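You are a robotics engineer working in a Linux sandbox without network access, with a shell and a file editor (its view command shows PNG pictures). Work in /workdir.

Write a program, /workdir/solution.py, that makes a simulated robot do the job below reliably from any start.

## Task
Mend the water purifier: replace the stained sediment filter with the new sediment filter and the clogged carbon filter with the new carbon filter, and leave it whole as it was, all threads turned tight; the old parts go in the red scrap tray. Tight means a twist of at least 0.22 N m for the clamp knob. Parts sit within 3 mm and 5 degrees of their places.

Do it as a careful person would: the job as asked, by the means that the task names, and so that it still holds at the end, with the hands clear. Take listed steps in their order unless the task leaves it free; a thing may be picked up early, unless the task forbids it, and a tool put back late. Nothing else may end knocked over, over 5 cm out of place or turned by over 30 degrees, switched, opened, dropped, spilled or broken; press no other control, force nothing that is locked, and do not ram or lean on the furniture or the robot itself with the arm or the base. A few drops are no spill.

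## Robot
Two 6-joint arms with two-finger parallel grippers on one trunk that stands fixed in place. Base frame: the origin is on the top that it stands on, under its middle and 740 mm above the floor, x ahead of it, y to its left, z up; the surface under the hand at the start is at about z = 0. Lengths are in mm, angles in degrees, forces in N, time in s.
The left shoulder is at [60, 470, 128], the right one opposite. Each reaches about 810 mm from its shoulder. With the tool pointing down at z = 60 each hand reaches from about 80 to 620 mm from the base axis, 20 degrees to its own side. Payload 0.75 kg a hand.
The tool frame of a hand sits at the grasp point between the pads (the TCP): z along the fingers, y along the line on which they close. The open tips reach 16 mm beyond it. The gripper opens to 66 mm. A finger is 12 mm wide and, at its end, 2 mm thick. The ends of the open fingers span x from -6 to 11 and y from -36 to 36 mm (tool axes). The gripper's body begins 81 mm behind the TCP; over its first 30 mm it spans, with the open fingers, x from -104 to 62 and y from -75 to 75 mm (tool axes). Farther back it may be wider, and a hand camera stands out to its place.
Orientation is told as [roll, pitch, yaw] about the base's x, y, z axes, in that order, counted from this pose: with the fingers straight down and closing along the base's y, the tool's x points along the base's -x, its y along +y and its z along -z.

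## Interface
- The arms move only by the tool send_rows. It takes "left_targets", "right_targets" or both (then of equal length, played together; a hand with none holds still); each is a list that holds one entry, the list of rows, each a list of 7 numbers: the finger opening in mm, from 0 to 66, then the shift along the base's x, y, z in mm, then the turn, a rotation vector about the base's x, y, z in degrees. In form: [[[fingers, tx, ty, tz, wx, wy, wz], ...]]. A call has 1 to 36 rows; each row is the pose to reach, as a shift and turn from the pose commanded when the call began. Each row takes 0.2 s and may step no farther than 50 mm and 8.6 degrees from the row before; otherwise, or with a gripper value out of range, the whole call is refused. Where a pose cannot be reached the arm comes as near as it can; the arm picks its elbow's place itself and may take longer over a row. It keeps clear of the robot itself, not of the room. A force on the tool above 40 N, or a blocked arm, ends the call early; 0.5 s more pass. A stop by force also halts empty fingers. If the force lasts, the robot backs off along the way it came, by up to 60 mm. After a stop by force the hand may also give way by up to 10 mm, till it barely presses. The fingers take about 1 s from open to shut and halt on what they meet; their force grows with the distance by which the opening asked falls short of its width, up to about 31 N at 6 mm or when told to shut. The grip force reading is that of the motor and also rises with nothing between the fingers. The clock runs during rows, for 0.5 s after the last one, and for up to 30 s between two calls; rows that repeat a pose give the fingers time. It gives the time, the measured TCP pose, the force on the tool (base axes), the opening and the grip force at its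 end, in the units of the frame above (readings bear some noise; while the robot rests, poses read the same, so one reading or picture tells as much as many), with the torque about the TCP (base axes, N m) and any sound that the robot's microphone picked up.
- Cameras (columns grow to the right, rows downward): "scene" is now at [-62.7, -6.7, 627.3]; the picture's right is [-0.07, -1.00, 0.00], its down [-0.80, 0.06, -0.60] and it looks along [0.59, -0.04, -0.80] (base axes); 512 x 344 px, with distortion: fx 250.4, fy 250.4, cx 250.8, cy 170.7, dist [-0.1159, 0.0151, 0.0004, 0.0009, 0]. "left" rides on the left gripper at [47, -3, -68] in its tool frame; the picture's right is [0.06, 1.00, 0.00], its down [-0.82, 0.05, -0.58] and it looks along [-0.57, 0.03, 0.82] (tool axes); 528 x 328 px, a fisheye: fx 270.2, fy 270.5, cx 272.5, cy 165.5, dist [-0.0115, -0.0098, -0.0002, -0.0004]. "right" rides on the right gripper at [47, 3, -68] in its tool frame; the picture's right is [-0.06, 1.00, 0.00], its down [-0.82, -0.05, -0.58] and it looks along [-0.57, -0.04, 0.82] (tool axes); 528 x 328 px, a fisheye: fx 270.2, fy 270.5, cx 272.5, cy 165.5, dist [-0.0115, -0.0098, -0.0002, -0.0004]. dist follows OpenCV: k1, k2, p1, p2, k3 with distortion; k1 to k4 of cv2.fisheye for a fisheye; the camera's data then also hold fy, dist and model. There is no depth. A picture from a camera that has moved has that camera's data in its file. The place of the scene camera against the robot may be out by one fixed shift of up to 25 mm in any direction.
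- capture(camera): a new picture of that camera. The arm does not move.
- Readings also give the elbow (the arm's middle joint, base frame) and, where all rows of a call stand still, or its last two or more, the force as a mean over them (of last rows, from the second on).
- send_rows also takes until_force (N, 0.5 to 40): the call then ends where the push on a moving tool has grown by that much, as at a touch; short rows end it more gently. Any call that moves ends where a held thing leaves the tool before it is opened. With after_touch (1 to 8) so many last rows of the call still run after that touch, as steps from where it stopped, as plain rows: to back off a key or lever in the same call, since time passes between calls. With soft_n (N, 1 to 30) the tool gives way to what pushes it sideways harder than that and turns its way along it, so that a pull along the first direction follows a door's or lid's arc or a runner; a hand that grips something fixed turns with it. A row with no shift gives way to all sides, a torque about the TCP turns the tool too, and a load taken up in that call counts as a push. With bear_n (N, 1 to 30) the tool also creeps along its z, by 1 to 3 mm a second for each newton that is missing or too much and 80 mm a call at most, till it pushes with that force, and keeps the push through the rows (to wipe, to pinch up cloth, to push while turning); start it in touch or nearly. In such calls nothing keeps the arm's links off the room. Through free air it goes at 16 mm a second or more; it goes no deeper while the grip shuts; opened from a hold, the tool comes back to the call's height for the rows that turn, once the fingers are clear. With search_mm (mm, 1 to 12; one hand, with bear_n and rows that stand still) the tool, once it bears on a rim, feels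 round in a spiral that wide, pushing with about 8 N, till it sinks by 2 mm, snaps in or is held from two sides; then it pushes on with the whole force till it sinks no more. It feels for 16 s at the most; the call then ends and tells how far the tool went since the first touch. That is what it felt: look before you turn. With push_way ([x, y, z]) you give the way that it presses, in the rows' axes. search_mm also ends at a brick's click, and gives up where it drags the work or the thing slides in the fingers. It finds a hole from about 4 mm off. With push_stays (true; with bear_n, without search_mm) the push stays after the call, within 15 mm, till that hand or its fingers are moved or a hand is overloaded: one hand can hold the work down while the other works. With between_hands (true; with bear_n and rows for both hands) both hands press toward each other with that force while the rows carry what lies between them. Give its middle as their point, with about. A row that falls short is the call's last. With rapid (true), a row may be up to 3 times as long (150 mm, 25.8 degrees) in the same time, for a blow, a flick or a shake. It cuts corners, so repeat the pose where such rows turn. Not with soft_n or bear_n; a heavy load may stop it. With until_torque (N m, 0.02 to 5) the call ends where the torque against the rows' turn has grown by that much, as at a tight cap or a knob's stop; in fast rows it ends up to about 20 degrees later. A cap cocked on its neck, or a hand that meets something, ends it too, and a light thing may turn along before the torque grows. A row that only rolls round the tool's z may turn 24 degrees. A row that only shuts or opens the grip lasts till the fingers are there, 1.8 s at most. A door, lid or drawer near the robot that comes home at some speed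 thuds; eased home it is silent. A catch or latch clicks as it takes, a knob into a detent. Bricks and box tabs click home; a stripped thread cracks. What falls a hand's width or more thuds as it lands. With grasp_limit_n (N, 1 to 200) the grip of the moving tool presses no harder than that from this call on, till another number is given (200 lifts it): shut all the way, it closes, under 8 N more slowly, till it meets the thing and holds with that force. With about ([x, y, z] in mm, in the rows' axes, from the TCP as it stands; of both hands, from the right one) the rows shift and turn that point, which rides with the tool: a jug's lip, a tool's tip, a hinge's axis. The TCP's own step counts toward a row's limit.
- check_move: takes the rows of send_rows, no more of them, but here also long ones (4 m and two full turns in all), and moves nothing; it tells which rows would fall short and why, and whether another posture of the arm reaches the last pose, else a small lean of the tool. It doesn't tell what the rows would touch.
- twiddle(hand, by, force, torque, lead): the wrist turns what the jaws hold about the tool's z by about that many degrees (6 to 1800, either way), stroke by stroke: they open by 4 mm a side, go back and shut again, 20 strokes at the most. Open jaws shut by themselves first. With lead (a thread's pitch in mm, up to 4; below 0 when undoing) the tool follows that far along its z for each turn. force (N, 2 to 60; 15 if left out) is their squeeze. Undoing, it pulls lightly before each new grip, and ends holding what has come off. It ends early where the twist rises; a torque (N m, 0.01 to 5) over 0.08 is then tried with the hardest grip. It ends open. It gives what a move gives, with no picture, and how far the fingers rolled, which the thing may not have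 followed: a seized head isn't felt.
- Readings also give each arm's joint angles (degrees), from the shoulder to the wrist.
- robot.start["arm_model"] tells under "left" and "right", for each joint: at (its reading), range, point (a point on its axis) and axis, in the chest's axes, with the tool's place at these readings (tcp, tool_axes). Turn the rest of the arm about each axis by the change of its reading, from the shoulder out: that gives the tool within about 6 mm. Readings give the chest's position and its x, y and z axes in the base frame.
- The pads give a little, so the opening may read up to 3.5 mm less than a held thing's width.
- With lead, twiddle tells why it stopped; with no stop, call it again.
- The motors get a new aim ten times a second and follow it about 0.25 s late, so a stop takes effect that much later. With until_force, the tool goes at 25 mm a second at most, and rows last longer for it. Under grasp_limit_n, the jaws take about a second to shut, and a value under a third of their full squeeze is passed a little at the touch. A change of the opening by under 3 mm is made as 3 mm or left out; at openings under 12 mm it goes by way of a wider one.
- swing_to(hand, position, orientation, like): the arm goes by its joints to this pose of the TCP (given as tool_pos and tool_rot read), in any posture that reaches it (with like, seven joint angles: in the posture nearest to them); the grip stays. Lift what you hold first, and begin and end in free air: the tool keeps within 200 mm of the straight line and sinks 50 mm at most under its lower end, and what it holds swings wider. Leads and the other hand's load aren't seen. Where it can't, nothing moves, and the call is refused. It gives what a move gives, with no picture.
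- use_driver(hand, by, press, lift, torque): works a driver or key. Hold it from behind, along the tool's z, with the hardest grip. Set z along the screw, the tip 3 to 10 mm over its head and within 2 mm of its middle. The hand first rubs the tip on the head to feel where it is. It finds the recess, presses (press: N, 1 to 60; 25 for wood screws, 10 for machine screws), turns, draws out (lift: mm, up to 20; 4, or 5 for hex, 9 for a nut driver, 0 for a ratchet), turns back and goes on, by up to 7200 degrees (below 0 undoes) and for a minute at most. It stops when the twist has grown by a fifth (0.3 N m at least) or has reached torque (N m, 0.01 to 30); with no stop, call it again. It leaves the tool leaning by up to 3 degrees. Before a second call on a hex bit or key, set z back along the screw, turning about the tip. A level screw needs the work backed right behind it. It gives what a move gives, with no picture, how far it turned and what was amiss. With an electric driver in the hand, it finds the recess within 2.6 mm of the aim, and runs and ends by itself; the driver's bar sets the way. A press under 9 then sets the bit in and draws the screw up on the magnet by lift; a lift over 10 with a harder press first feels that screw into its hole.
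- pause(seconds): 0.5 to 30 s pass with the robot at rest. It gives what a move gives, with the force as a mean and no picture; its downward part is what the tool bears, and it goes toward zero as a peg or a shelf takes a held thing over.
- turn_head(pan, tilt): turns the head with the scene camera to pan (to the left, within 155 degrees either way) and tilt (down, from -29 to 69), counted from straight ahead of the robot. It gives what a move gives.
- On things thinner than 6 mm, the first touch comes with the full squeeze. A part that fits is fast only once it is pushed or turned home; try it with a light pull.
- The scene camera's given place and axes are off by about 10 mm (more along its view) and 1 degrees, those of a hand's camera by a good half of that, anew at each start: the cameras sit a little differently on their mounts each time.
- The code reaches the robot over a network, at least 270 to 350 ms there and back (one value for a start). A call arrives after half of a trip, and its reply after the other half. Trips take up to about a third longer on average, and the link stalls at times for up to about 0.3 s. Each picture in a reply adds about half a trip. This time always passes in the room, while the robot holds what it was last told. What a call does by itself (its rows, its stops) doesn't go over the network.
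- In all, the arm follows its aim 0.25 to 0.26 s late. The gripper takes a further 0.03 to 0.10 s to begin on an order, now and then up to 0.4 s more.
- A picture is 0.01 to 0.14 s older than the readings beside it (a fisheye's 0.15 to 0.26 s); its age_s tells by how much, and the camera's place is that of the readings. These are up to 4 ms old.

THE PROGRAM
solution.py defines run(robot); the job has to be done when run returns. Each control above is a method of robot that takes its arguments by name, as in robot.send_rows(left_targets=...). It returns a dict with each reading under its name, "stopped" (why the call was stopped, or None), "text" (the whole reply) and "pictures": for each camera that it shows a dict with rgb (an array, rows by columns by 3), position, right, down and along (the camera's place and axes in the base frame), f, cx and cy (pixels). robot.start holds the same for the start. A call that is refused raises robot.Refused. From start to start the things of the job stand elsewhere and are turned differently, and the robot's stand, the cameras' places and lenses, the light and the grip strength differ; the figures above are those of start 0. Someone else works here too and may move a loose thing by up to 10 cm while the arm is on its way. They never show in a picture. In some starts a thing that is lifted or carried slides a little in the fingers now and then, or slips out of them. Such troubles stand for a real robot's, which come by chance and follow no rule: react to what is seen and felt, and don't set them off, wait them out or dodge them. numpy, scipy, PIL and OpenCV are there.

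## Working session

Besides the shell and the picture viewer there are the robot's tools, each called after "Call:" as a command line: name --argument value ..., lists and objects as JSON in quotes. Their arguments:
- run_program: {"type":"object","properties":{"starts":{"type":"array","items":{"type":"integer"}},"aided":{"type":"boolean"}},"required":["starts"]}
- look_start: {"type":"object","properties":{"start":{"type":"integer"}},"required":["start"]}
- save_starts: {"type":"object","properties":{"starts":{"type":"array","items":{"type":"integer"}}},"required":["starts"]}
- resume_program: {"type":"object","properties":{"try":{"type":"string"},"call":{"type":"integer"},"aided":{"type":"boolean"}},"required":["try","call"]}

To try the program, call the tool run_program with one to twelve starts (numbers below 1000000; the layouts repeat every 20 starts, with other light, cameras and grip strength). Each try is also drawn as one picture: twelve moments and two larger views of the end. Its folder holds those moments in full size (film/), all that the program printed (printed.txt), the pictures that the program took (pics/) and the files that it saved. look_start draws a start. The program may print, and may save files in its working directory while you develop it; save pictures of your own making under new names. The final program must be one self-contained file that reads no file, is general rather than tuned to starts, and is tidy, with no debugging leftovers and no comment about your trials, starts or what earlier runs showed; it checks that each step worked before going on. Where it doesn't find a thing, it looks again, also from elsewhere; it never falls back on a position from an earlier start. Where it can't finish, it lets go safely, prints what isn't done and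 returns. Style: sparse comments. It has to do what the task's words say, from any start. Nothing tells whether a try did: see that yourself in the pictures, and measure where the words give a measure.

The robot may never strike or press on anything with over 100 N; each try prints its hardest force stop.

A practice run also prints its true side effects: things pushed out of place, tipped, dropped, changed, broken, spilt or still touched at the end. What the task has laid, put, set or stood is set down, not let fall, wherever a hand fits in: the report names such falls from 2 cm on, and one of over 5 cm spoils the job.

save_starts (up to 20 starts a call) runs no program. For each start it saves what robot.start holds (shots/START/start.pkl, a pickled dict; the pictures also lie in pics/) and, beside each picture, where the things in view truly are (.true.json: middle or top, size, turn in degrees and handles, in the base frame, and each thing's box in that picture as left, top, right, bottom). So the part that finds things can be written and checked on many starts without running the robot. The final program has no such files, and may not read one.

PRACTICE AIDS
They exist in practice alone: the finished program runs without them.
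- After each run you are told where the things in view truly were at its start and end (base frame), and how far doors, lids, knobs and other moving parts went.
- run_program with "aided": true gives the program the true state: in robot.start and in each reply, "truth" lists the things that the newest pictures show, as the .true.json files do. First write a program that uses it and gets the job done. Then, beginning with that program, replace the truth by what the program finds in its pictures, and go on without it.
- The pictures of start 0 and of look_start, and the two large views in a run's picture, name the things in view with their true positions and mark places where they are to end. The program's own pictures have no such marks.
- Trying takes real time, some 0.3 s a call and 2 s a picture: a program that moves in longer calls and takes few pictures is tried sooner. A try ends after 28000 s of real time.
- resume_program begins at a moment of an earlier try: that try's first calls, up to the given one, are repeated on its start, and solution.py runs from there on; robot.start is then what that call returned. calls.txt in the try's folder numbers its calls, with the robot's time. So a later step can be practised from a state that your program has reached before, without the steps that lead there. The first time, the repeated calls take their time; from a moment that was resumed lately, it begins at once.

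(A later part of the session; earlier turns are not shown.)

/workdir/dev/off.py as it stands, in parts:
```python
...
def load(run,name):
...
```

```bash
cd /workdir && for r in 063_start67 064_start66 065_start68 066_start69 067_start69; do echo "=== $r"; grep -v '^\.\.\.' runs/$r/printed.txt | grep -v choose | cut -c1-190 ; done
```

```text
=== 063_start67
== trouble done at call 98, t=252
      hunt #103 4s at [ 219. -207.  157.] 0.34/0.00 [ 231. -140.    7.] l180 | 0.33/0.00 [ 228. -139.   10.] l0 | 0.30/0.00 [ 224. -136.   21.] l90 clamknob[219, -137, 11]y17t180
      hunt #103 6s at [ 219. -207.  157.] 0.71/0.00 [ 232. -141.    5.] l180 | 0.71/0.00 [ 231. -140.    7.] l180 | 0.70/0.00 [ 228. -139.   10.] l0 clamknob[219, -137, 11]y17t180
      hunt #106 15s at [ 232. -141.   16.] 1.32/0.59 [ 227. -143.    5.] l180 | 1.30/0.60 [ 227. -143.    5.] l180 | 1.30/0.59 [ 227. -143.    5.] l180 clamknob[219, -137, 11]y17t180
   SEARCH #106 32s clamp knob [ 227.2 -143.1   10.5] lean 180 clamknob[219, -137, 11]y17t180
      look #110 r clamp knob ok q0.86 c0.80 0.6s [ 227.2 -143.3   11.3] l178 d [ 0.4  0.  -0.7  1.3 -2.1 -7.5] clamknob[219, -137, 11]y17t180
TROUBLE the right hand has no way to take the clamp knob
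== trouble done at call 110, t=298
      hunt #113 3s at [ 227. -143.   22.] 0.34/0.00 [ 228. -139.   10.] l0 | 0.30/0.00 [ 231. -140.    8.] l180 | 0.28/0.00 [ 220. -143.   20.] l90 clamknob[219, -137, 11]y17t180
      hunt #113 6s at [ 227. -143.   22.] 0.71/0.00 [ 228. -138.   10.] l0 | 0.71/0.00 [ 228. -139.   10.] l0 | 0.56/0.00 [ 218. -143.   22.] l90 clamknob[219, -137, 11]y17t180
      hunt #116 16s at [ 228. -138.   21.] 1.37/0.64 [ 227. -143.    4.] l180 | 1.28/0.57 [ 227. -143.    0.] l0 | 1.26/0.56 [ 227. -143.    2.] l0 clamknob[219, -137, 11]y17t180
   SEARCH #116 30s clamp knob [ 227.3 -142.9   10.5] lean 180 clamknob[219, -137, 11]y17t180
      look #120 r clamp knob ok q0.89 c0.82 0.4s [ 227.4 -142.7   11.3] l177 d [ 0.3  0.4 -0.8  1.1 -2.3 -7.5] clamknob[219, -137, 11]y17t180
TROUBLE the right hand has no way to take the clamp knob
== trouble done at call 120, t=341
      hunt #123 5s at [ 227. -143.   22.] 0.34/0.00 [ 228. -139.    9.] l0 | 0.31/0.00 [ 230. -140.    9.] l180 | 0.29/0.00 [ 220. -144.   20.] l90 clamknob[219, -137, 11]y17t180
      hunt #123 6s at [ 227. -143.   22.] 0.71/0.00 [ 228. -139.   10.] l0 | 0.71/0.00 [ 228. -139.    9.] l0 | 0.66/0.00 [ 233. -139.    8.] l180 clamknob[219, -137, 11]y17t180
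      hunt #126 15s at [ 228. -139.   20.] 1.33/0.58 [ 228. -143.    4.] l180 | 1.28/0.57 [ 227. -143.    1.] l0 | 1.25/0.58 [ 227. -143.    5.] l180 clamknob[219, -137, 11]y17t180
   SEARCH #126 32s clamp knob [ 227.5 -142.5   10.5] lean 180 clamknob[219, -137, 11]y17t180
      look #130 r clamp knob ok q0.86 c0.83 0.4s [ 227.3 -142.7   11.3] l178 d [ 0.6  0.  -0.8  1.2 -2.2 -7.5] clamknob[219, -137, 11]y17t180
TROUBLE the right hand has no way to take the clamp knob
watepuri[283, -64, 83]y-55t0 newsedi[376, 289, 54]y-86t0 newcarb[360, 218, 54]y-52t0 membfilt[320, -50, 76]y-55t0 minefilt[276, 12, 76]y-55t0 filthead[267, -41, 136]y-55t0 puricove[10, 215, 
=== 064_start66
== trouble done at call 199, t=953
      hunt #204 3s at [ 209. -162.  157.] 0.25/0.00 [ 224. -247.   17.] l90 | 0.24/0.00 [188. -32. 150.] l90 | 0.23/0.00 [183. -25. 147.] l90 clamknob[211, -250, 17]y-43t90
      hunt #204 5s at [ 209. -162.  157.] 0.61/0.00 [175. -29. 151.] l90 | 0.50/0.00 [182. -36. 157.] l90 | 0.50/0.00 [184. -37. 152.] l90 clamknob[211, -250, 17]y-43t90
      hunt #206 13s at [175. -29. 169.] 0.60/0.38 [201. -40. 131.] l180 | 0.70/0.20 [194. -61. 161.] l90 | 0.69/0.20 [209. -67. 147.] l90 clamknob[211, -250, 17]y-43t90
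   SEARCH #206 28s clamp knob [201.4 -39.9 131.3] lean 180 clamknob[211, -250, 17]y-43t90
      look #209 l clamp knob FAIL q0.30 c1.00 0.5s [201.4 -39.9 131.3] l180 d [ 0.  0.  0. -0. -0.  0.] clamknob[211, -250, 17]y-43t90
      look #211 l clamp knob FAIL q0.44 c0.96 0.5s [201.4 -39.9 131.3] l180 d [ 0.  0.  0. -0. -0.  0.] clamknob[211, -250, 17]y-43t90
      look #213 l clamp knob FAIL q0.27 c1.00 0.4s [201.4 -39.9 131.3] l180 d [ 0.  0.  0. -0. -0.  0.] clamknob[211, -250, 17]y-43t90
      look #215 l clamp knob FAIL q0.27 c1.00 0.5s [201.4 -39.9 131.3] l180 d [ 0.  0.  0. -0. -0.  0.] clamknob[211, -250, 17]y-43t90
TROUBLE the left hand cannot make out the clamp knob
== trouble done at call 215, t=1008
      hunt #217 3s at [201. -40. 142.] 0.33/0.00 [185. -26. 159.] l90 | 0.25/0.00 [181. -31. 158.] l90 | 0.16/0.00 [178. -34. 140.] l0 clamknob[211, -250, 17]y-43t90
      hunt #217 5s at [201. -40. 142.] 0.64/0.00 [206. -43. 158.] l90 | 0.63/0.00 [172. -29. 159.] l90 | 0.59/0.00 [181. -35. 153.] l90 clamknob[211, -250, 17]y-43t90
      hunt #219 12s at [206. -43. 176.] 0.85/0.21 [200. -64. 158.] l90 | 0.72/0.28 [208. -45. 135.] l0 | 0.75/0.13 [195. -55. 162.] l90 clamknob[211, -250, 17]y-43t90
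      hunt #222 20s at [392. -16.   0.] 0.72/0.28 [208. -45. 135.] l0 | 0.76/0.21 [200. -64. 158.] l90 | 0.75/0.13 [195. -55. 162.] l90 clamknob[211, -250, 17]y-43t90
   SEARCH #222 51s clamp knob [207.6 -45.2 135.1] lean 180 clamknob[211, -250, 17]y-43t90
      look #226 l clamp knob FAIL q0.26 c1.00 0.4s [207.6 -45.2 135.1] l180 d [-0.  0.  0.  0. -0.  0.] clamknob[211, -250, 17]y-43t90
      look #228 l clamp knob FAIL q0.40 c1.00 0.5s [207.6 -45.2 135.1] l180 d [-0.  0.  0.  0. -0.  0.] clamknob[211, -250, 17]y-43t90
      look #230 l clamp knob FAIL q0.29 c1.00 0.5s [207.6 -45.2 135.1] l180 d [-0.  0.  0.  0. -0.  0.] clamknob[211, -250, 17]y-43t90
      look #232 l clamp knob FAIL q0.25 c1.00 0.5s [207.6 -45.2 135.1] l180 d [-0.  0.  0.  0. -0.  0.] clamknob[211, -250, 17]y-43t90
TROUBLE the left hand cannot make out the clamp knob
== trouble done at call 232, t=1082
      hunt #234 3s at [208. -45. 146.] 0.25/0.00 [173. -23. 167.] l90 | 0.23/0.00 [179. -31. 147.] l90 | 0.22/0.00 [172. -36. 159.] l0 clamknob[211, -250, 17]y-43t90
      hunt #234 6s at [208. -45. 146.] 0.63/0.00 [180. -35. 153.] l90 | 0.61/0.00 [178. -30. 150.] l90 | 0.52/0.00 [175. -35. 171.] l90 clamknob[211, -250, 17]y-43t90
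      hunt #236 12s at [180. -35. 171.] 0.76/0.15 [203. -49. 149.] l90 | 0.77/0.13 [193. -61. 159.] l90 | 0.60/0.27 [195. -67. 172.] l90 clamknob[211, -250, 17]y-43t90
      hunt #239 15s at [392. -16.   0.] 0.76/0.15 [203. -49. 149.] l90 | 0.67/0.13 [193. -61. 159.] l90 | 0.52/0.27 [195. -67. 172.] l90 clamknob[211, -250, 17]y-43t90
   SEARCH #239 47s clamp knob [202.5 -48.5 149.2] lean 90 clamknob[211, -250, 17]y-43t90
      look #243 l clamp knob FAIL q0.25 c1.00 0.5s [202.5 -48.5 149.2] l90 d [ 0. -0.  0.  0.  0. -0.] clamknob[211, -250, 17]y-43t90
      look #245 l clamp knob FAIL q0.33 c1.00 0.5s [202.5 -48.5 149.2] l90 d [ 0. -0.  0.  0.  0. -0.] clamknob[211, -250, 17]y-43t90
      look #247 l clamp knob FAIL q0.23 c1.00 0.5s [202.5 -48.5 149.2] l90 d [ 0. -0.  0.  0.  0. -0.] clamknob[211, -250, 17]y-43t90
      look #249 l clamp knob FAIL q0.26 c1.00 0.5s [202.5 -48.5 149.2] l90 d [ 0. -0.  0.  0.  0. -0.] clamknob[211, -250, 17]y-43t90
TROUBLE the left hand cannot make out the clamp knob
watepuri[252, -22, 83]y-125t0 newsedi[385, 326, 54]y-81t0 newcarb[397, 255, 54]y-81t0 membfilt[278, -52, 76]y-125t0 minefilt[321, 10, 76]y-125t0 filthead[268, 1, 136]y-125t0 puricove[20, 233
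=== 065_start68
== trouble done at call 202, t=605
      hunt #207 3s at [205. 107. 174.] -0.02/0.00 [292. 496.   8.] l0 | -0.10/0.00 [119. -76. 163.] l0 | -0.10/0.00 [119. -76. 153.] l180 clamknob[302, 503, 11]y133t180
      hunt #207 5s at [205. 107. 174.] 0.47/0.00 [294. 499.   4.] l0 | 0.34/0.00 [127. -26. 148.] l90 | 0.30/0.00 [150. -37. 159.] l90 clamknob[302, 503, 11]y133t180
      hunt #210 7s at [294. 499.  15.] 0.96/0.49 [301. 500.   7.] l0 | 0.95/0.49 [301. 500.   7.] l0 | 0.82/0.53 [301. 500.  11.] l180 clamknob[302, 503, 11]y133t180
   SEARCH #210 22s clamp knob [301.  499.7  10.5] lean 180 clamknob[302, 503, 11]y133t180
      look #214 l clamp knob ok q0.83 c0.75 0.6s [300.8 500.3  10.6] l180 d [-0.2 -0.6 -0.1 -0.   0.2  0. ] clamknob[302, 503, 11]y133t180
      look #216 l clamp knob ok q0.75 c0.74 0.3s [300.9 500.9  11.2] l178 d [-0.  -0.3 -0.6  2.   0.5  4.6] clamknob[302, 503, 11]y133t180
      look #219 l clamp knob ok q0.60 c0.76 0.2s [301.  499.7  10.7] l179 d [ 0.2  0.9  0.4 -1.7 -0.1 -1.7] clamknob[302, 503, 11]y133t180
    close_in #219 t658 left [302.8 500.2  22.2] z [  1.    2.  -57.3] q6 -7.2 F [0.1 0.1 0.1] Tz -0.02 w 54.0
    seize #220 t660 left [302.8 500.2  22.3] z [  1.    2.  -57.3] q6 -7.3 F [-0.7 -0.7  0.3] Tz -0.02 w 35.0
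    lift #221 t662 left [299.7 499.9  41.4] z [  0.    1.9 -57.3] q6 -7.7 F [ 1.2  1.  -4. ] Tz -0.04 w 35.0
    carry #222 t669 left [272.1  13.5 325.1] z [  0.2 -57.3   0.4] q6 -32.7 F [-3.5  4.  -1.9] Tz 0.08 w 35.0
      look #224 r clamp knob ok q0.77 c1.00 0.6s [272.1   2.9 333. ] l87 d [ 1.3  7.9 -0.6  0.1  3.8 22.2] clamknob[274, 2, 328]y-178t87
      look #226 r clamp knob ok q0.74 c1.00 0.2s [270.4   6.6 332. ] l87 d [-1.7 -0.2 -3.8 -0.  -0.1 -0. ] clamknob[274, 2, 328]y-178t87
      look #230 r clamp knob ok q0.61 c1.00 0.2s [269.5   6.  332.1] l87 d [-0.8  0.3  0.6 -0.2 -0.  -2. ] clamknob[274, 1, 328]y-178t87
    close_in #230 t690 right [268.9  -2.  338.4] z [  5.   52.6 -22.3] q6 -83.6 F [ 2.   2.3 -0.4] Tz -0.05 w 54.0
    seize #231 t693 right [268.5  -2.2 338.2] z [  4.8  52.6 -22.2] q6 -84.2 F [1.6 2.5 1.6] Tz 0.11 w 33.0
    carry #235 t708 right [ 249.  -320.4   57.4] z [-18.  -10.5 -53.4] q6 3.5 F [-0.6  0.8 -0.4] Tz 0.04 w 33.0
      inspect #236 clamp knob ok [-0.4 -0.4 19.2] axis [18.8  3.1] at [ 243.5 -324.1   39.3] y-59.5 clamknob[246, -327, 47]y145t3
    bear 10.2 #238 t714 right [ 259.9 -315.1   28.6] z [-16.5  -7.1 -54.4] q6 1.3 F [0.3 1.3 2. ] Tz 0.00 w 33.0
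    bear 4.2 #239 t716 right [ 259.8 -315.5   22.6] z [-16.5  -7.1 -54.4] q6 1.3 F [0.2 0.7 2. ] Tz -0.04 w 33.0
    bear 3.8 #240 t718 right [ 259.7 -315.6   22.2] z [-16.5  -7.1 -54.4] q6 1.2 F [-0.5  0.3  5.7] Tz -0.01 w 33.0
      look #243 r clamp knob ok q0.98 c0.74 0.2s [ 255.  -318.5] y-60.5 d [ 0.3 -0.3] skew [1.2 0.3] rise 0.4 clamknob[257, -322, 11]y144t0
      look #247 l purifier ok q0.79 c1.00 1.7s [210.2  14.9] y-43.9 d [1.7 0.5] skew [-0.6 -0.1] rise -1.2 watepuri[231, -2, 83]y-42t0 filthead[211, 17, 136]y-42t0 clamknob[257, -322, 11]y14
== recovered done at call 247, t=733
watepuri[231, -2, 83]y-42t0 newsedi[338, 330, 54]y-77t0 newcarb[370, 257, 54]y-73t0 minefilt[208, 70, 76]y-42t0 filthead[211, 17, 136]y-42t0 puricove[24, -232, 39]y-73t0 clamknob[257, -322, 
=== 066_start69
== trouble done at call 105, t=267
      hunt #110 3s at [255. -75. 171.] 0.53/0.00 [ 244. -167.   11.] l0 | 0.47/0.00 [ 246. -169.   10.] l180 | 0.41/0.00 [ 241. -165.   16.] l90 clamknob[258, -185, 11]y39t180
      hunt #110 5s at [255. -75. 171.] 1.05/0.00 [ 244. -167.   11.] l0 | 1.05/0.00 [ 245. -168.    9.] l0 | 0.95/0.00 [ 247. -169.   10.] l180 clamknob[258, -185, 11]y39t180
      hunt #113 10s at [ 244. -167.   21.] 1.65/0.60 [ 242. -174.    7.] l0 | 1.62/0.63 [ 242. -173.    8.] l180 | 1.65/0.60 [ 242. -174.    7.] l0 clamknob[258, -185, 11]y39t180
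   SEARCH #113 24s clamp knob [ 241.8 -174.    10.5] lean 180 clamknob[258, -185, 11]y39t180
      look #117 r clamp knob ok q0.78 c0.84 0.6s [ 241.8 -173.7   11.4] l177 d [ 0.4  0.  -0.9  2.  -2.1  7.5] clamknob[258, -185, 11]y39t180
      look #119 r clamp knob ok q0.70 c0.73 0.4s [ 239.8 -176.1   11. ] l178 d [-2.1  2.6  0.3 -0.2  2.3 -4. ] clamknob[258, -185, 11]y39t180
      look #123 r clamp knob ok q0.52 c0.90 0.2s [ 239.2 -176.    10.9] l179 d [-0.5 -0.1  0.1 -0.3 -0.4 -0. ] clamknob[258, -185, 11]y39t180
    close_in #123 t324 right [ 239.9 -176.4   20.1] z [  1.2  17.6 -54.5] q6 -43.8 F [ 1.   1.2 -2. ] Tz 0.02 w 53.7
    seize #124 t327 right [ 239.9 -176.6   20.1] z [  1.3  17.6 -54.5] q6 -43.8 F [ 1.8  1.5 -0.7] Tz 0.03 w 34.6
    lift #125 t329 right [ 237.6 -179.7   39. ] z [  0.8  16.9 -54.7] q6 -41.9 F [ 0.8 -0.6 -3.7] Tz 0.01 w 34.6
    carry #126 t335 right [268.7  -4.4 327.2] z [10.6 56.3 -0.3] q6 -50.9 F [-4.2 -5.4 -1.7] Tz -0.08 w 34.6
      look #128 l clamp knob ok q0.64 c1.00 0.7s [283.8  -3.4 349.2] l90 d [-21.8 -15.4  -9.9  -1.4   0.2   7.4] clamknob[286, -4, 345]y9t86
      look #130 l clamp knob ok q0.58 c1.00 0.4s [284.3  -6.6 348.8] l90 d [ 0.4 -0.1 -3.3  0.  -0.   0. ] clamknob[286, -4, 345]y9t86
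      look #133 l clamp knob ok q0.66 c1.00 0.4s [284.   -5.9 349.5] l90 d [-0.7  0.2  0.8 -0.  -0.1 -0. ] clamknob[286, -3, 346]y9t86
      look #135 l clamp knob ok q0.63 c1.00 0.4s [282.8  -4.8 349.9] l90 d [-0.3  1.1  1.2 -0.1 -0.1  0. ] clamknob[286, -3, 346]y9t86
      look #138 l clamp knob ok q0.64 c1.00 0.3s [283.6  -6.3 349.4] l90 d [ 0.5 -0.5 -1.7  0.2 -0.2  2. ] clamknob[285, -3, 346]y9t86
    close_in #138 t364 left [282.2   4.6 358.9] z [  3.6 -52.3 -23. ] q6 -47.2 F [ 0.7 -1.3  0.6] Tz 0.03 w 53.9
    seize #139 t367 left [282.8   5.3 357.9] z [  3.5 -52.2 -23.3] q6 -46.9 F [1.  0.5 0.4] Tz -0.14 w 34.0
    carry #143 t381 left [180.4 234.   63.7] z [ -5.5  21.6 -52.8] q6 -8.1 F [ 1.2 -0.4  2.8] Tz -0.04 w 34.0
      inspect #144 clamp knob ok [-0.6  0.3 24.8] axis [20.2 -0.6] at [178.4 242.9  40.6] y104.8 clamknob[177, 245, 50]y46t3
    bear 3.3 #146 t386 left [179.9 230.6  26.7] z [ -5.3  19.8 -53.5] q6 -8.0 F [ 0.3 -0.6  1.6] Tz -0.07 w 34.0
    bear 1.4 #147 t388 left [180.1 230.9  24.8] z [ -5.4  19.7 -53.5] q6 -7.9 F [-0.1 -2.   6.6] Tz -0.08 w 34.0
    bear 1.4 #148 t390 left [180.1 231.   24.8] z [ -5.4  19.7 -53.5] q6 -7.9 F [ 0.  -2.   4.8] Tz -0.07 w 34.0
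      look #151 l clamp knob ok q0.84 c1.00 0.3s [178.5 238.9] y104.7 d [ 0.4 -0.2] skew [-1.  -0.9] rise 2.3 clamknob[176, 241, 11]y46t0
      look #155 r purifier ok q0.78 c0.99 2.2s [283.6  -2.1] y-27.6 d [-2.1 -3.4] skew [4.2 2.6] rise 1.1 watepuri[289, -34, 83]y-120t0 filthead[303, -10, 136]y-120t0 clamknob[176, 241, 11]y
== recovered done at call 155, t=405
watepuri[289, -34, 83]y-120t0 newsedi[358, 323, 54]y-88t0 newcarb[361, 251, 54]y-88t0 minefilt[355, 3, 76]y-120t0 filthead[303, -10, 136]y-120t0 puricove[20, 231, 39]y180t0 clamknob[176, 241
=== 067_start69
== trouble done at call 274, t=762
      hunt #279 2s at [ 221. -204.  105.] 0.00/0.00 [193. -94. 143.] l0 | 0.00/0.00 [193. -94. 153.] l0 | 0.00/0.00 [193. -94. 163.] l0 clamknob[121, 187, 17]y29t90
      hunt #279 4s at [ 221. -204.  105.] 0.29/0.00 [197. -43. 169.] l90 | 0.25/0.00 [197. -48. 175.] l180 | 0.25/0.00 [212. -60. 150.] l90 clamknob[121, 187, 17]y29t90
      hunt #281 13s at [197. -43. 187.] 0.57/0.29 [206. -68. 181.] l90 | 0.45/0.26 [214. -45. 144.] l180 | 0.41/0.24 [224. -74. 147.] l90 clamknob[121, 187, 17]y29t90
      hunt #284 11s at [ 221. -204.   30.] 0.57/0.29 [206. -68. 181.] l90 | 0.52/0.24 [224. -74. 147.] l90 | 0.41/0.26 [214. -45. 144.] l180 clamknob[121, 187, 17]y29t90
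      hunt #288 19s at [408. -17.   0.] 0.57/0.29 [206. -68. 181.] l90 | 0.52/0.24 [224. -74. 147.] l90 | 0.41/0.26 [214. -45. 144.] l180 clamknob[121, 187, 17]y29t90
   SEARCH #288 67s clamp knob [206.5 -68.4 181.2] lean 90 clamknob[121, 187, 17]y29t90
      look #291 r clamp knob FAIL q0.45 c0.97 0.6s [206.5 -68.4 181.2] l90 d [ 0.  0. -0.  0. -0.  0.] clamknob[121, 187, 17]y29t90
      look #293 r clamp knob ok q0.50 c0.97 0.5s [216.7 -76.6 170.4] l91 d [ 10.6 -11.6  -1.8   8.    0.4   2.1] clamknob[121, 187, 17]y29t90
      look #295 r clamp knob FAIL q0.26 c0.83 0.5s [216.7 -76.6 170.4] l91 d [-0.  0.  0. -0.  0. -0.] clamknob[121, 187, 17]y29t90
TROUBLE the clamp knob is not where it was seen
== trouble done at call 295, t=854
      hunt #300 4s at [217. -77. 188.] 0.00/0.00 [193. -94. 143.] l0 | 0.00/0.00 [193. -94. 153.] l0 | 0.00/0.00 [193. -94. 163.] l0 clamknob[121, 187, 17]y29t90
      hunt #300 6s at [217. -77. 188.] 0.32/0.00 [196. -43. 168.] l90 | 0.28/0.00 [190.  33. 143.] l0 | 0.25/0.00 [211. -60. 150.] l90 clamknob[121, 187, 17]y29t90
      hunt #302 12s at [196. -43. 186.] 0.41/0.20 [215. -71. 156.] l90 | 0.46/0.14 [194. -66. 175.] l90 | 0.40/0.16 [208. -73. 172.] l90 clamknob[121, 187, 17]y29t90
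      hunt #305 14s at [217. -77.  30.] 0.51/0.20 [215. -71. 156.] l90 | 0.52/0.16 [208. -73. 172.] l90 | 0.49/0.14 [194. -66. 175.] l90 clamknob[121, 187, 17]y29t90
   SEARCH #307 56s clamp knob [216.7 -76.6 170.4] lean 91 clamknob[121, 187, 17]y29t90
TROUBLE the right hand cannot reach so far
== trouble done at call 307, t=918
      hunt #309 3s at [217. -77. 188.] 0.00/0.00 [193. -94. 143.] l0 | 0.00/0.00 [193. -94. 153.] l0 | 0.00/0.00 [193. -94. 163.] l0 clamknob[121, 187, 17]y29t90
      hunt #309 6s at [217. -77. 188.] 0.29/0.00 [190.  33. 143.] l0 | 0.28/0.00 [199. -42. 166.] l90 | 0.25/0.00 [212. -60. 151.] l90 clamknob[121, 187, 17]y29t90
   SEARCH #310 13s clamp knob [216.7 -76.6 170.4] lean 91 clamknob[121, 187, 17]y29t90
TROUBLE the left hand cannot reach so far
Traceback (most recent call last):
  File "solution.py", line 1992, in run
    job.clear(); job.scene(); print(SPY.tr(''))
    ~~~~~~~~~^^
  File "solution.py", line 1188, in clear
    hand.travel(pose(rest, rot(Z * bearing(hand.name, rest)) @ R), self.headroom(hand))
    ~~~~~~~~~~~^^^^^^^^^^^^^^^^^^^^^^^^^^^^^^^^^^^^^^^^^^^^^^^^^^^^^^^^^^^^^^^^^^^^^^^^
  File "solution.py", line 919, in travel
    self.go(target, 32 if target[2, 3] > height - 8 else 20)
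    ~~~~~~~^^^^^^^^^^^^^^^^^^^^^^^^^^^^^^^^^^^^^^^^^^^^^^^^^
  File "solution.py", line 885, in go
    raise Trouble(f'the {self.name} hand cannot reach so far')
<run_path>.Trouble: the left hand cannot reach so far
```

```bash
cd /workdir && ls runs/067_start69/ | head -50; sed -n '28,45p' runs/067_start69/calls.txt | cut -c1-260; python3 - <<'E'
import pickle,numpy as np
np.set_printoptions(precision=0,suppress=True,linewidth=200)
L=pickle.load(open('/workdir/runs/067_start69/log.pkl','rb'))
for i,(n,k,o) in enumerate(L):
    if i+275>=301 and n=='send_rows':
        key=[x for x in k if 'targets' in x][0]; h=key.split('_')[0]
        print(i+275,h,len(k[key][0]),np.array(k[key][0][-1]),'->',np.array(o[h+'_tool_pos']),np.array(o[h+'_tool_rot']),np.array(o[h+'_joint angles']),o['stopped'],[l[:200] for l in o['text'].split('\n') if 'reach' in l or 'short' in l])
E
python3 - <<'E'
import cv2,numpy as np
a=[cv2.imread('/workdir/runs/067_start69/hunt_%d.png'%n) for n in (279,281)]+[cv2.imread('/workdir/runs/064_start66/hunt_%d.png'%n) for n in (204,206)]
a=[cv2.resize(x,(768,500)) for x in a]
cv2.imwrite('/workdir/v/m.png',np.vstack([np.hstack(a[:2]),np.hstack(a[2:])]))
E
```

```text
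calls.txt
ck_trouble_274.pkl
ck_trouble_295.pkl
ck_trouble_307.pkl
film
film.png
fits.pkl
hunt_279.png
hunt_279_1.pkl
hunt_279_2.pkl
hunt_281.png
hunt_281_3.pkl
hunt_284.png
hunt_284_4.pkl
hunt_288.png
hunt_288_5.pkl
hunt_300.png
hunt_300_1.pkl
hunt_300_2.pkl
hunt_302.png
hunt_302_3.pkl
hunt_305.png
hunt_305_4.pkl
hunt_309.png
hunt_309_1.pkl
hunt_309_2.pkl
log.pkl
pics
printed.txt
solution.py
28 68.5 s send_rows
29 71.4 s send_rows
30 73.4 s send_rows
31 75.4 s send_rows
32 77.8 s send_rows
33 80.0 s send_rows
34 80.3 s capture
35 83.0 s send_rows
36 87.2 s send_rows
37 87.5 s capture
38 91.9 s send_rows
39 92.2 s capture
40 96.2 s send_rows
41 96.5 s capture
42 103.2 s send_rows
43 107.0 s send_rows
44 110.5 s send_rows
45 110.8 s capture
301 right 17 [ 66. -56. 344.  -8.  34.  20.  29.] -> [207. -67. 297.] [-5. -9. 29.] [ 75.  15.   0.  58. -10. 105.  43.] None []
303 right 9 [ 66.   6. -58. -42.   4.  39.  16.] -> [ 212. -120.  261.] [22. 19. 48.] [ 54.  13.   0.  72.  26. 110.  16.] None []
304 right 9 [ 66.   1.  -4. -47.  -6.   2.  41.] -> [ 215. -127.  210.] [23. 26. 88.] [ 61.  25.   0.  64.  11. 123. -19.] None []
306 right 14 [  66. -114. -280.   37.    1.    7.   -4.] -> [ 103. -399.  250.] [30. 24. 89.] [ 44. -30.   0. 122.   7. 125. -36.] None ['right hand out of reach, approached as far as the arm can: row 13 (row 13: joint 5 at its end (1 is at the shoulder); short by 6.0 mm and 1.0 degrees)']
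307 right 19 [ 66. 278. 324.   4.  -7. -41.  14.] -> [ 333. -136.  247.] [-6. 29. 85.] [ 59.  33.   0.  43. -22. 126. -37.] None ['right hand out of reach, approached as far as the arm can: row 15 (row 15: joint 5 at its end (1 is at the shoulder); short by 22.0 mm and 2.0 degrees)']
308 right 15 [  66.  -69. -274.   52.    1.  -43.  -42.] -> [ 262. -405.  305.] [-43.   4.  31.] [ 53. -23.   0. 109. -41. 111.  11.] None []
310 left 21 [  66.  -60. -307.  -37.  -37.   45.  -77.] -> [214. 214. 280.] [-42.  38. -54.] [ 38.   8.   0.  85.  40. 125.  12.] None ['left hand out of reach, approached as far as the arm can: row 11 (row 11: joint 5 at its end (1 is at the shoulder); short by 16.0 mm and 6.0 degrees)']
311 left 12 [ 66.  35. 191.  17. -10.  14. -16.] -> [214. 214. 280.] [-42.  38. -54.] [ 38.   8.   0.  85.  40. 125.  12.] None ['left hand out of reach, approached as far as the arm can: row 1 (row 1: joint 5 at its end (1 is at the shoulder); short by 12.0 mm and 2.0 degrees)']
```

View /workdir/v/m.png

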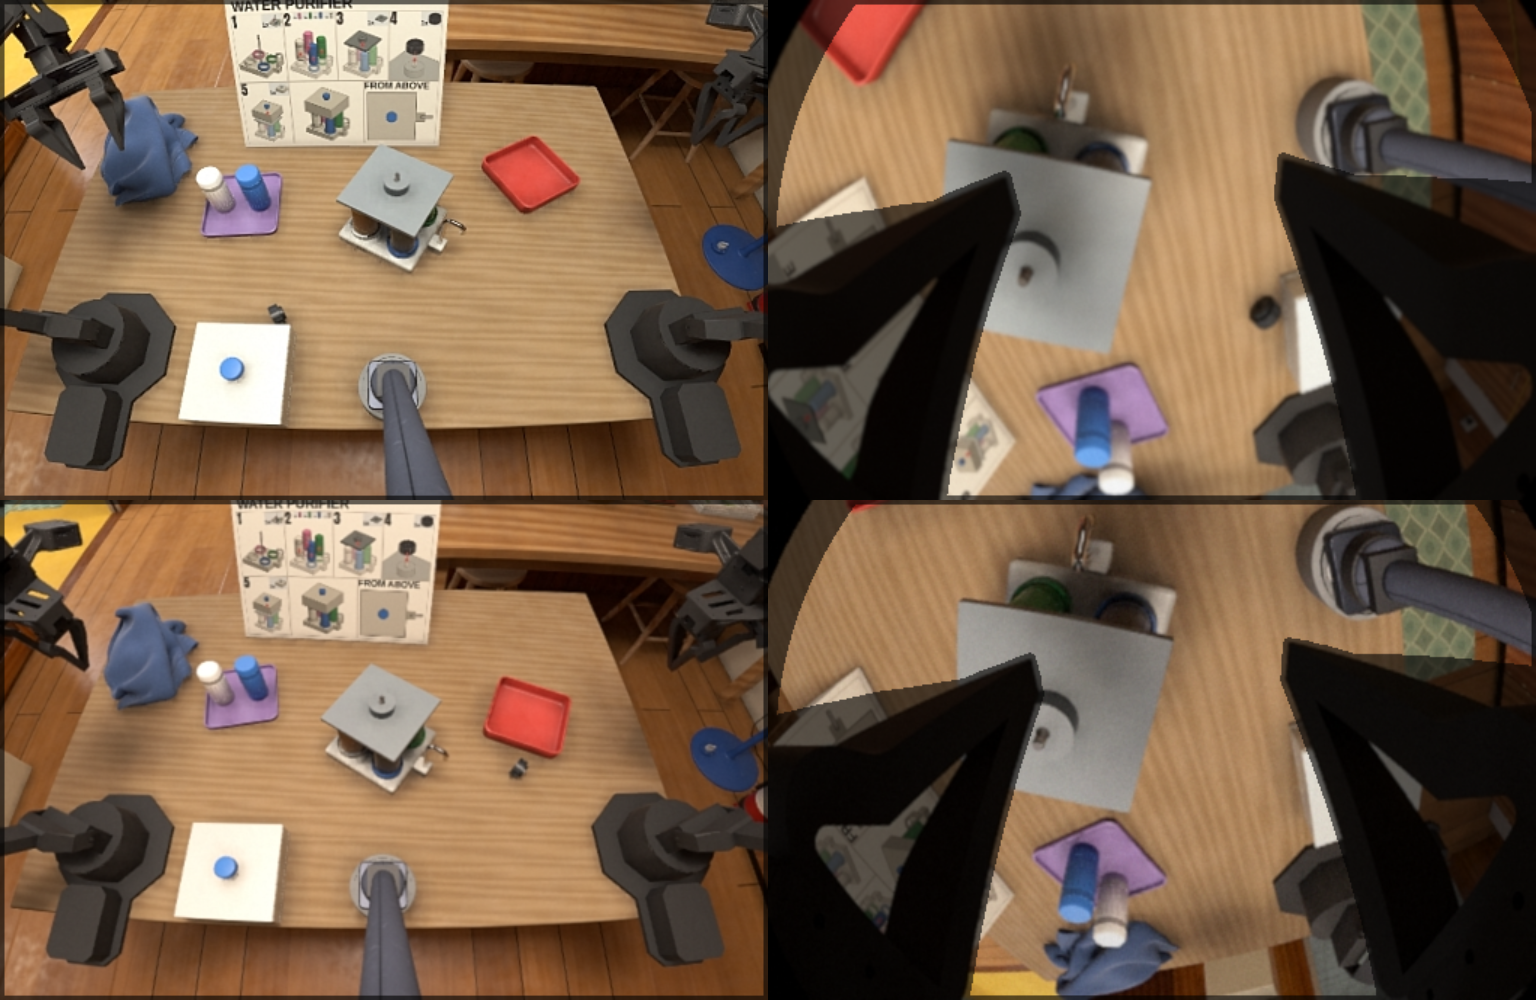

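```bash
cd /workdir && cat dev/off.py; grep -n -A42 'recovered done at call 2[0-9][0-9]' runs/061_start69/printed.txt | cut -c1-200 | head -70; python3 - <<'E'
import pickle,numpy as np
np.set_printoptions(precision=0,suppress=True,linewidth=200)
L=pickle.load(open('/workdir/runs/067_start69/log.pkl','rb'))
for i,(n,k,o) in enumerate(L):
    if i+275<301 and n=='send_rows':
        key=[x for x in k if 'targets' in x][0]; h=key.split('_')[0]
        print(i+275,h,len(k[key][0]),np.array(k[key][0][-1]),'->',np.array(o[h+'_tool_pos']),np.array(o[h+'_tool_rot']),np.array(o[h+'_joint angles']),o['stopped'],[l[:200] for l in o['text'].split('\n') if 'reach' in l or 'short' in l])
E
```

```text
# offline: load a checkpoint.  exec this, then job=load(run,name)
import glob,pickle,io,sys,time
for f in sorted(glob.glob('/workdir/dev/p[0-9]_*.py')): exec(open(f).read())
np.set_printoptions(precision=1,suppress=True,linewidth=200)
def unpic(d,T,c):
    p=Picture(d); p.pose=T; p.clear=np.unpackbits(c)[:p.clear.size].reshape(p.clear.shape)>0; return p
def load(run,name):
    f=sorted(glob.glob(f'/workdir/runs/{run}/ck_{name}_*.pkl'))[0]; n=int(f.split('_')[-1][:-4])
    L=pickle.load(open(f'/workdir/runs/{run}/log.pkl','rb')); R={}
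    import re; n0=re.search(r'CALL0=(\d+)',open(f'/workdir/runs/{run}/solution.py').read()); n0=int(n0[1]) if n0 else 0
    for _,_,o in L[:n-n0]: R.update(o)
    class U(pickle.Unpickler):
        def persistent_load(s,i): return unpic(*i[1:]) if isinstance(i,tuple) else None if i=='robot' else R if i=='readings' else globals()[i[6:]]
    return U(open(f,'rb')).load()
150:== recovered done at call 258, t=725
151-ALL DONE 1 clamknob[215, -273, 11]y-113t0 [ 202.4 -271.2    0. ]
152-      choose right clamp knob cost 4 spin 5 lean 0 0.6s
153-      look #264 r clamp knob ok q0.80 c0.84 0.3s [ 199.5 -269.1] y104.7 d [-3.   2.1] skew [3.9 2.9] rise 1.8 clamknob[215, -273, 11]y-113t0
154-      choose right clamp knob cost 4 spin 4 lean 0 0.6s
155-      look #266 r clamp knob ok q0.77 c0.83 0.3s [ 199.5 -267.8] y104.6 d [0.1 1.3] skew [4.  2.8] rise 1.2 clamknob[215, -273, 11]y-113t0
156-      look #269 r clamp knob ok q0.74 c0.87 0.2s [ 200.2 -265.5] y104.6 d [0.7 2.4] skew [3.8 2.2] rise 1.3 clamknob[215, -273, 11]y-113t0
157-    close_in #269 t751 right [ 201.8 -264.6   21.2] z [  0.5   0.5 -57.3] q6 0.0 F [ 0.1 -1.1 -0.8] Tz 0.07 w 54.0
158-    seize #270 t754 right [ 201.6 -264.6   21.2] z [  0.4   0.4 -57.3] q6 0.0 F [ 0.6 -1.  -0.1] Tz 0.06 w 32.2
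159-    lift #271 t756 right [ 199.6 -268.4   41.6] z [ -0.   -0.5 -57.3] q6 -0.2 F [ 0.1 -0.4 -4.6] Tz -0.03 w 32.2
160-      inspect #272 clamp knob ok [-0.7 -0.  21.6] axis [-0.6 -0.5] at [ 200. -268.   20.] y104.3 clamknob[213, -276, 31]y-104t1
161-   DROP clamp knob
162-SLIP 274 clamp knob at [ 220.5 -203.5   84.1] t=761  w 0.0
163-Trying to knob: the clamp knob slipped out of the fingers.
164-== trouble done at call 274, t=761
165-      hunt #279 5s at [ 221. -204.  105.] 0.57/0.00 [ 216. -250.    9.] l1 | 0.42/0.00 [ 215. -249.   16.] l85 | 0.42/0.00 [ 216. -246.   19.] l90 clamknob[226, -265, 11]y-108t0
166-      hunt #279 9s at [ 221. -204.  105.] 1.14/0.00 [ 216. -250.    9.] l1 | 1.14/0.00 [ 217. -251.    7.] l2 | 0.87/0.00 [ 215. -249.   16.] l85 clamknob[226, -265, 11]y-108t0
167-      hunt #282 39s at [ 216. -250.   20.] 1.67/0.56 [ 210. -257.    9.] l5 | 1.69/0.54 [ 210. -258.   10.] l4 | 1.68/0.54 [ 210. -257.   10.] l5 clamknob[226, -265, 11]y-108t0
168-   SEARCH #282 60s clamp knob [ 210.3 -257.2   11.5] lean 5 clamknob[226, -265, 11]y-108t0
169-      choose left clamp knob cost 102 spin -14 lean 47 0.6s
170-      choose left clamp knob cost 1921 spin -3 lean 151 0.0s
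171-      choose right clamp knob cost 3 spin 23 lean 4 0.5s
172-      choose right clamp knob cost 1461 spin 2 lean 177 0.0s
173-      look #286 r clamp knob ok q0.77 c0.86 0.5s [ 210.9 -255.5   12.6] l12 d [ 0.6  3.2  1.1  7.7 -0.  -7.7] clamknob[226, -265, 11]y-108t0
174-      choose right clamp knob cost 4 spin 31 lean 5 1.1s
175-      look #288 r clamp knob ok q0.60 c1.00 0.4s [ 209.8 -253.7   13.1] l15 d [-1.6  2.2  0.   2.7  1.3  4.9] clamknob[226, -265, 11]y-108t0
176-      look #290 r clamp knob FAIL q0.29 c0.92 0.5s [ 209.8 -253.7   13.1] l15 d [ 0.  0.  0. -0. -0.  0.] clamknob[226, -265, 11]y-108t0
177-Trying to knob: the clamp knob is not where it was seen.
178-== trouble done at call 290, t=830
179-      hunt #295 3s at [ 210. -254.   28.] 0.57/0.00 [ 217. -251.    6.] l1 | 0.44/0.00 [ 213. -248.   14.] l93 | 0.42/0.00 [ 216. -246.   20.] l91 clamknob[226, -265, 11]y-108t0
180-      hunt #295 6s at [ 210. -254.   28.] 1.13/0.00 [ 217. -251.    6.] l1 | 1.13/0.00 [ 218. -252.    5.] l2 | 0.85/0.00 [ 213. -248.   14.] l93 clamknob[226, -265, 11]y-108t0
181-      hunt #298 34s at [ 217. -251.   17.] 1.75/0.66 [ 213. -256.    6.] l11 | 1.66/0.53 [ 210. -257.    9.] l5 | 1.66/0.52 [ 210. -257.    9.] l6 clamknob[226, -265, 11]y-108t0
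182-   SEARCH #298 49s clamp knob [ 212.8 -256.3   13.6] lean 169 clamknob[226, -265, 11]y-108t0
183-      choose left clamp knob cost 1381 spin -47 lean 131 0.8s
184-      choose left clamp knob cost 340 spin -12 lean 18 0.1s
185-      choose right clamp knob cost 1189 spin 174 lean 129 1.1s
186-      choose right clamp knob cost 10 spin -49 lean 8 0.1s
187-      look #302 r clamp knob ok q0.69 c1.00 1.0s [ 213.4 -256.7   14.8] l165 d [-0.2  0.4 -1.1  1.   5.  -7.9] clamknob[226, -265, 11]y-108t0
188-      choose right clamp knob cost 6 spin -40 lean 7 0.1s
189-      look #304 r clamp knob ok q0.82 c1.00 0.6s [ 210.8 -258.6   13.5] l170 d [-2.4  0.9  0.5 -4.1 -3.7 -5. ] clamknob[226, -265, 11]y-108t0
190-      look #307 r clamp knob ok q0.64 c1.00 0.3s [ 211.1 -258.7   12.7] l173 d [ 0.7 -0.1  0.9 -1.3 -3.  -4.9] clamknob[226, -265, 11]y-108t0
191-      look #309 r clamp knob ok q0.70 c1.00 0.6s [ 211.6 -259.3   12.4] l174 d [ 0.4  0.5  0.3 -1.4 -1.   5. ] clamknob[226, -265, 11]y-108t0
192-      look #311 r clamp knob ok q0.58 c0.98 0.4s [ 211.4 -259.2   12.6] l173 d [-0.3 -0.3 -0.2 -1.   0.5 -0. ] clamknob[226, -265, 11]y-108t0
275 left 18 [ 54.  31. 384.  -3.  68.  54. -14.] -> [243. 368. 303.] [-7. 42. 19.] [  7. -11.   0.  98.  29. 126.  39.] None ['left hand out of reach, approached as far as the arm can: row 15 (row 15: joint 5 at its end (1 is at the shoulder); short by 4.0 mm and 1.0 degrees)']
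276 right 3 [54.  0.  0. -0.  0. -0.  0.] -> [ 183. -137.  311.] [ 29. -55.  70.] [ 45. -24.   0. 117.  57.  62. -57.] None []
277 right 8 [ 54.   9. -32.  16.  -0.   3.  -2.] -> [ 192. -167.  322.] [ 34. -53.  64.] [ 38. -26.   0. 116.  58.  70. -55.] None []
278 right 17 [  54.   72. -243.  -23.  -55.   29.  -56.] -> [ 262. -410.  306.] [ 9.  2. 15.] [  8. -24.   0. 100.   9. 108.  -4.] None []
280 right 15 [ 66. -57. 345.  -4.  -7.  -2.  66.] -> [211. -67. 301.] [ 3.  6. 80.] [ 69.  25.   0.  40.   2. 122. -11.] None []
282 right 8 [  66.   13. -159.  -46.    0.  -13.   -8.] -> [ 220. -222.  257.] [-9.  3. 72.] [ 64. -12.   0.  98. -10.  95. -10.] None []
283 right 9 [  66.    4.   -4. -112.    4.  -11.   -9.] -> [ 225. -230.  148.] [-19.  -5.  63.] [ 68. -13.   0. 122. -20.  69.  13.] None []
285 right 6 [ 66.   0.   0. 110.   0.   0.  -0.] -> [ 224. -231.  250.] [-19.  -4.  62.] [ 69. -16.   0. 105. -19.  89.   7.] None []
286 right 11 [ 66. 157. 155.   5.   9.   0. -17.] -> [378. -73. 254.] [-14. -11.  45.] [ 58.  27.   0.  48. -16.  96.  10.] None []
287 right 4 [ 66.   3.  -3. -28.   7.  13.  -6.] -> [383. -75. 232.] [-0. -6. 37.] [51. 29.  0. 48. -2. 97. 14.] None []
289 right 2 [66.  0.  0. 23. -0.  0. -0.] -> [383. -76. 249.] [-0. -6. 37.] [ 51.  31.   0.  40.  -2. 103.  14.] None []
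290 right 9 [  66. -170.  -17.   71.   -1.   13.   27.] -> [220. -90. 318.] [10.  4. 62.] [ 62.  18.   0.  48.  11. 117.   6.] None []
292 right 5 [ 66. -11. -17.  39.  -5.  -1.  17.] -> [ 211. -100.  343.] [ 8.  5. 71.] [ 64.  20.   0.  40.  10. 125.  -1.] None ['right hand out of reach, approached as far as the arm can: row 3 (row 3: joint 5 at its end (1 is at the shoulder); short by 13.0 mm and 5.0 degrees)']
294 right 17 [  54.   -7.   -3. -125.   26.  -50.   29.] -> [ 203. -107.  222.] [-42. -22. 112.] [ 82. -16.   0. 120. -40.  43.  -0.] None []
296 right 3 [54. -0. -0.  0. -0. -0.  0.] -> [ 203. -107.  221.] [-42. -22. 112.] [ 82. -16.   0. 120. -40.  43.  -0.] None []
297 right 8 [ 54. -18. -17.  29.   0.  -1.   1.] -> [ 187. -124.  241.] [-43. -21. 112.] [ 85. -20.   0. 120. -40.  50.  -0.] None []
298 right 3 [54. -0. -0. 25.  0.  0.  0.] -> [ 186. -124.  264.] [-43. -20. 112.] [ 85. -21.   0. 116. -38.  54.  -4.] None []
299 right 19 [  54.   78. -286.   36.   -4.    3. -104.] -> [ 260. -408.  308.] [-44. -17.   9.] [ 55. -23.   0. 110. -44. 113.  42.] None []
```

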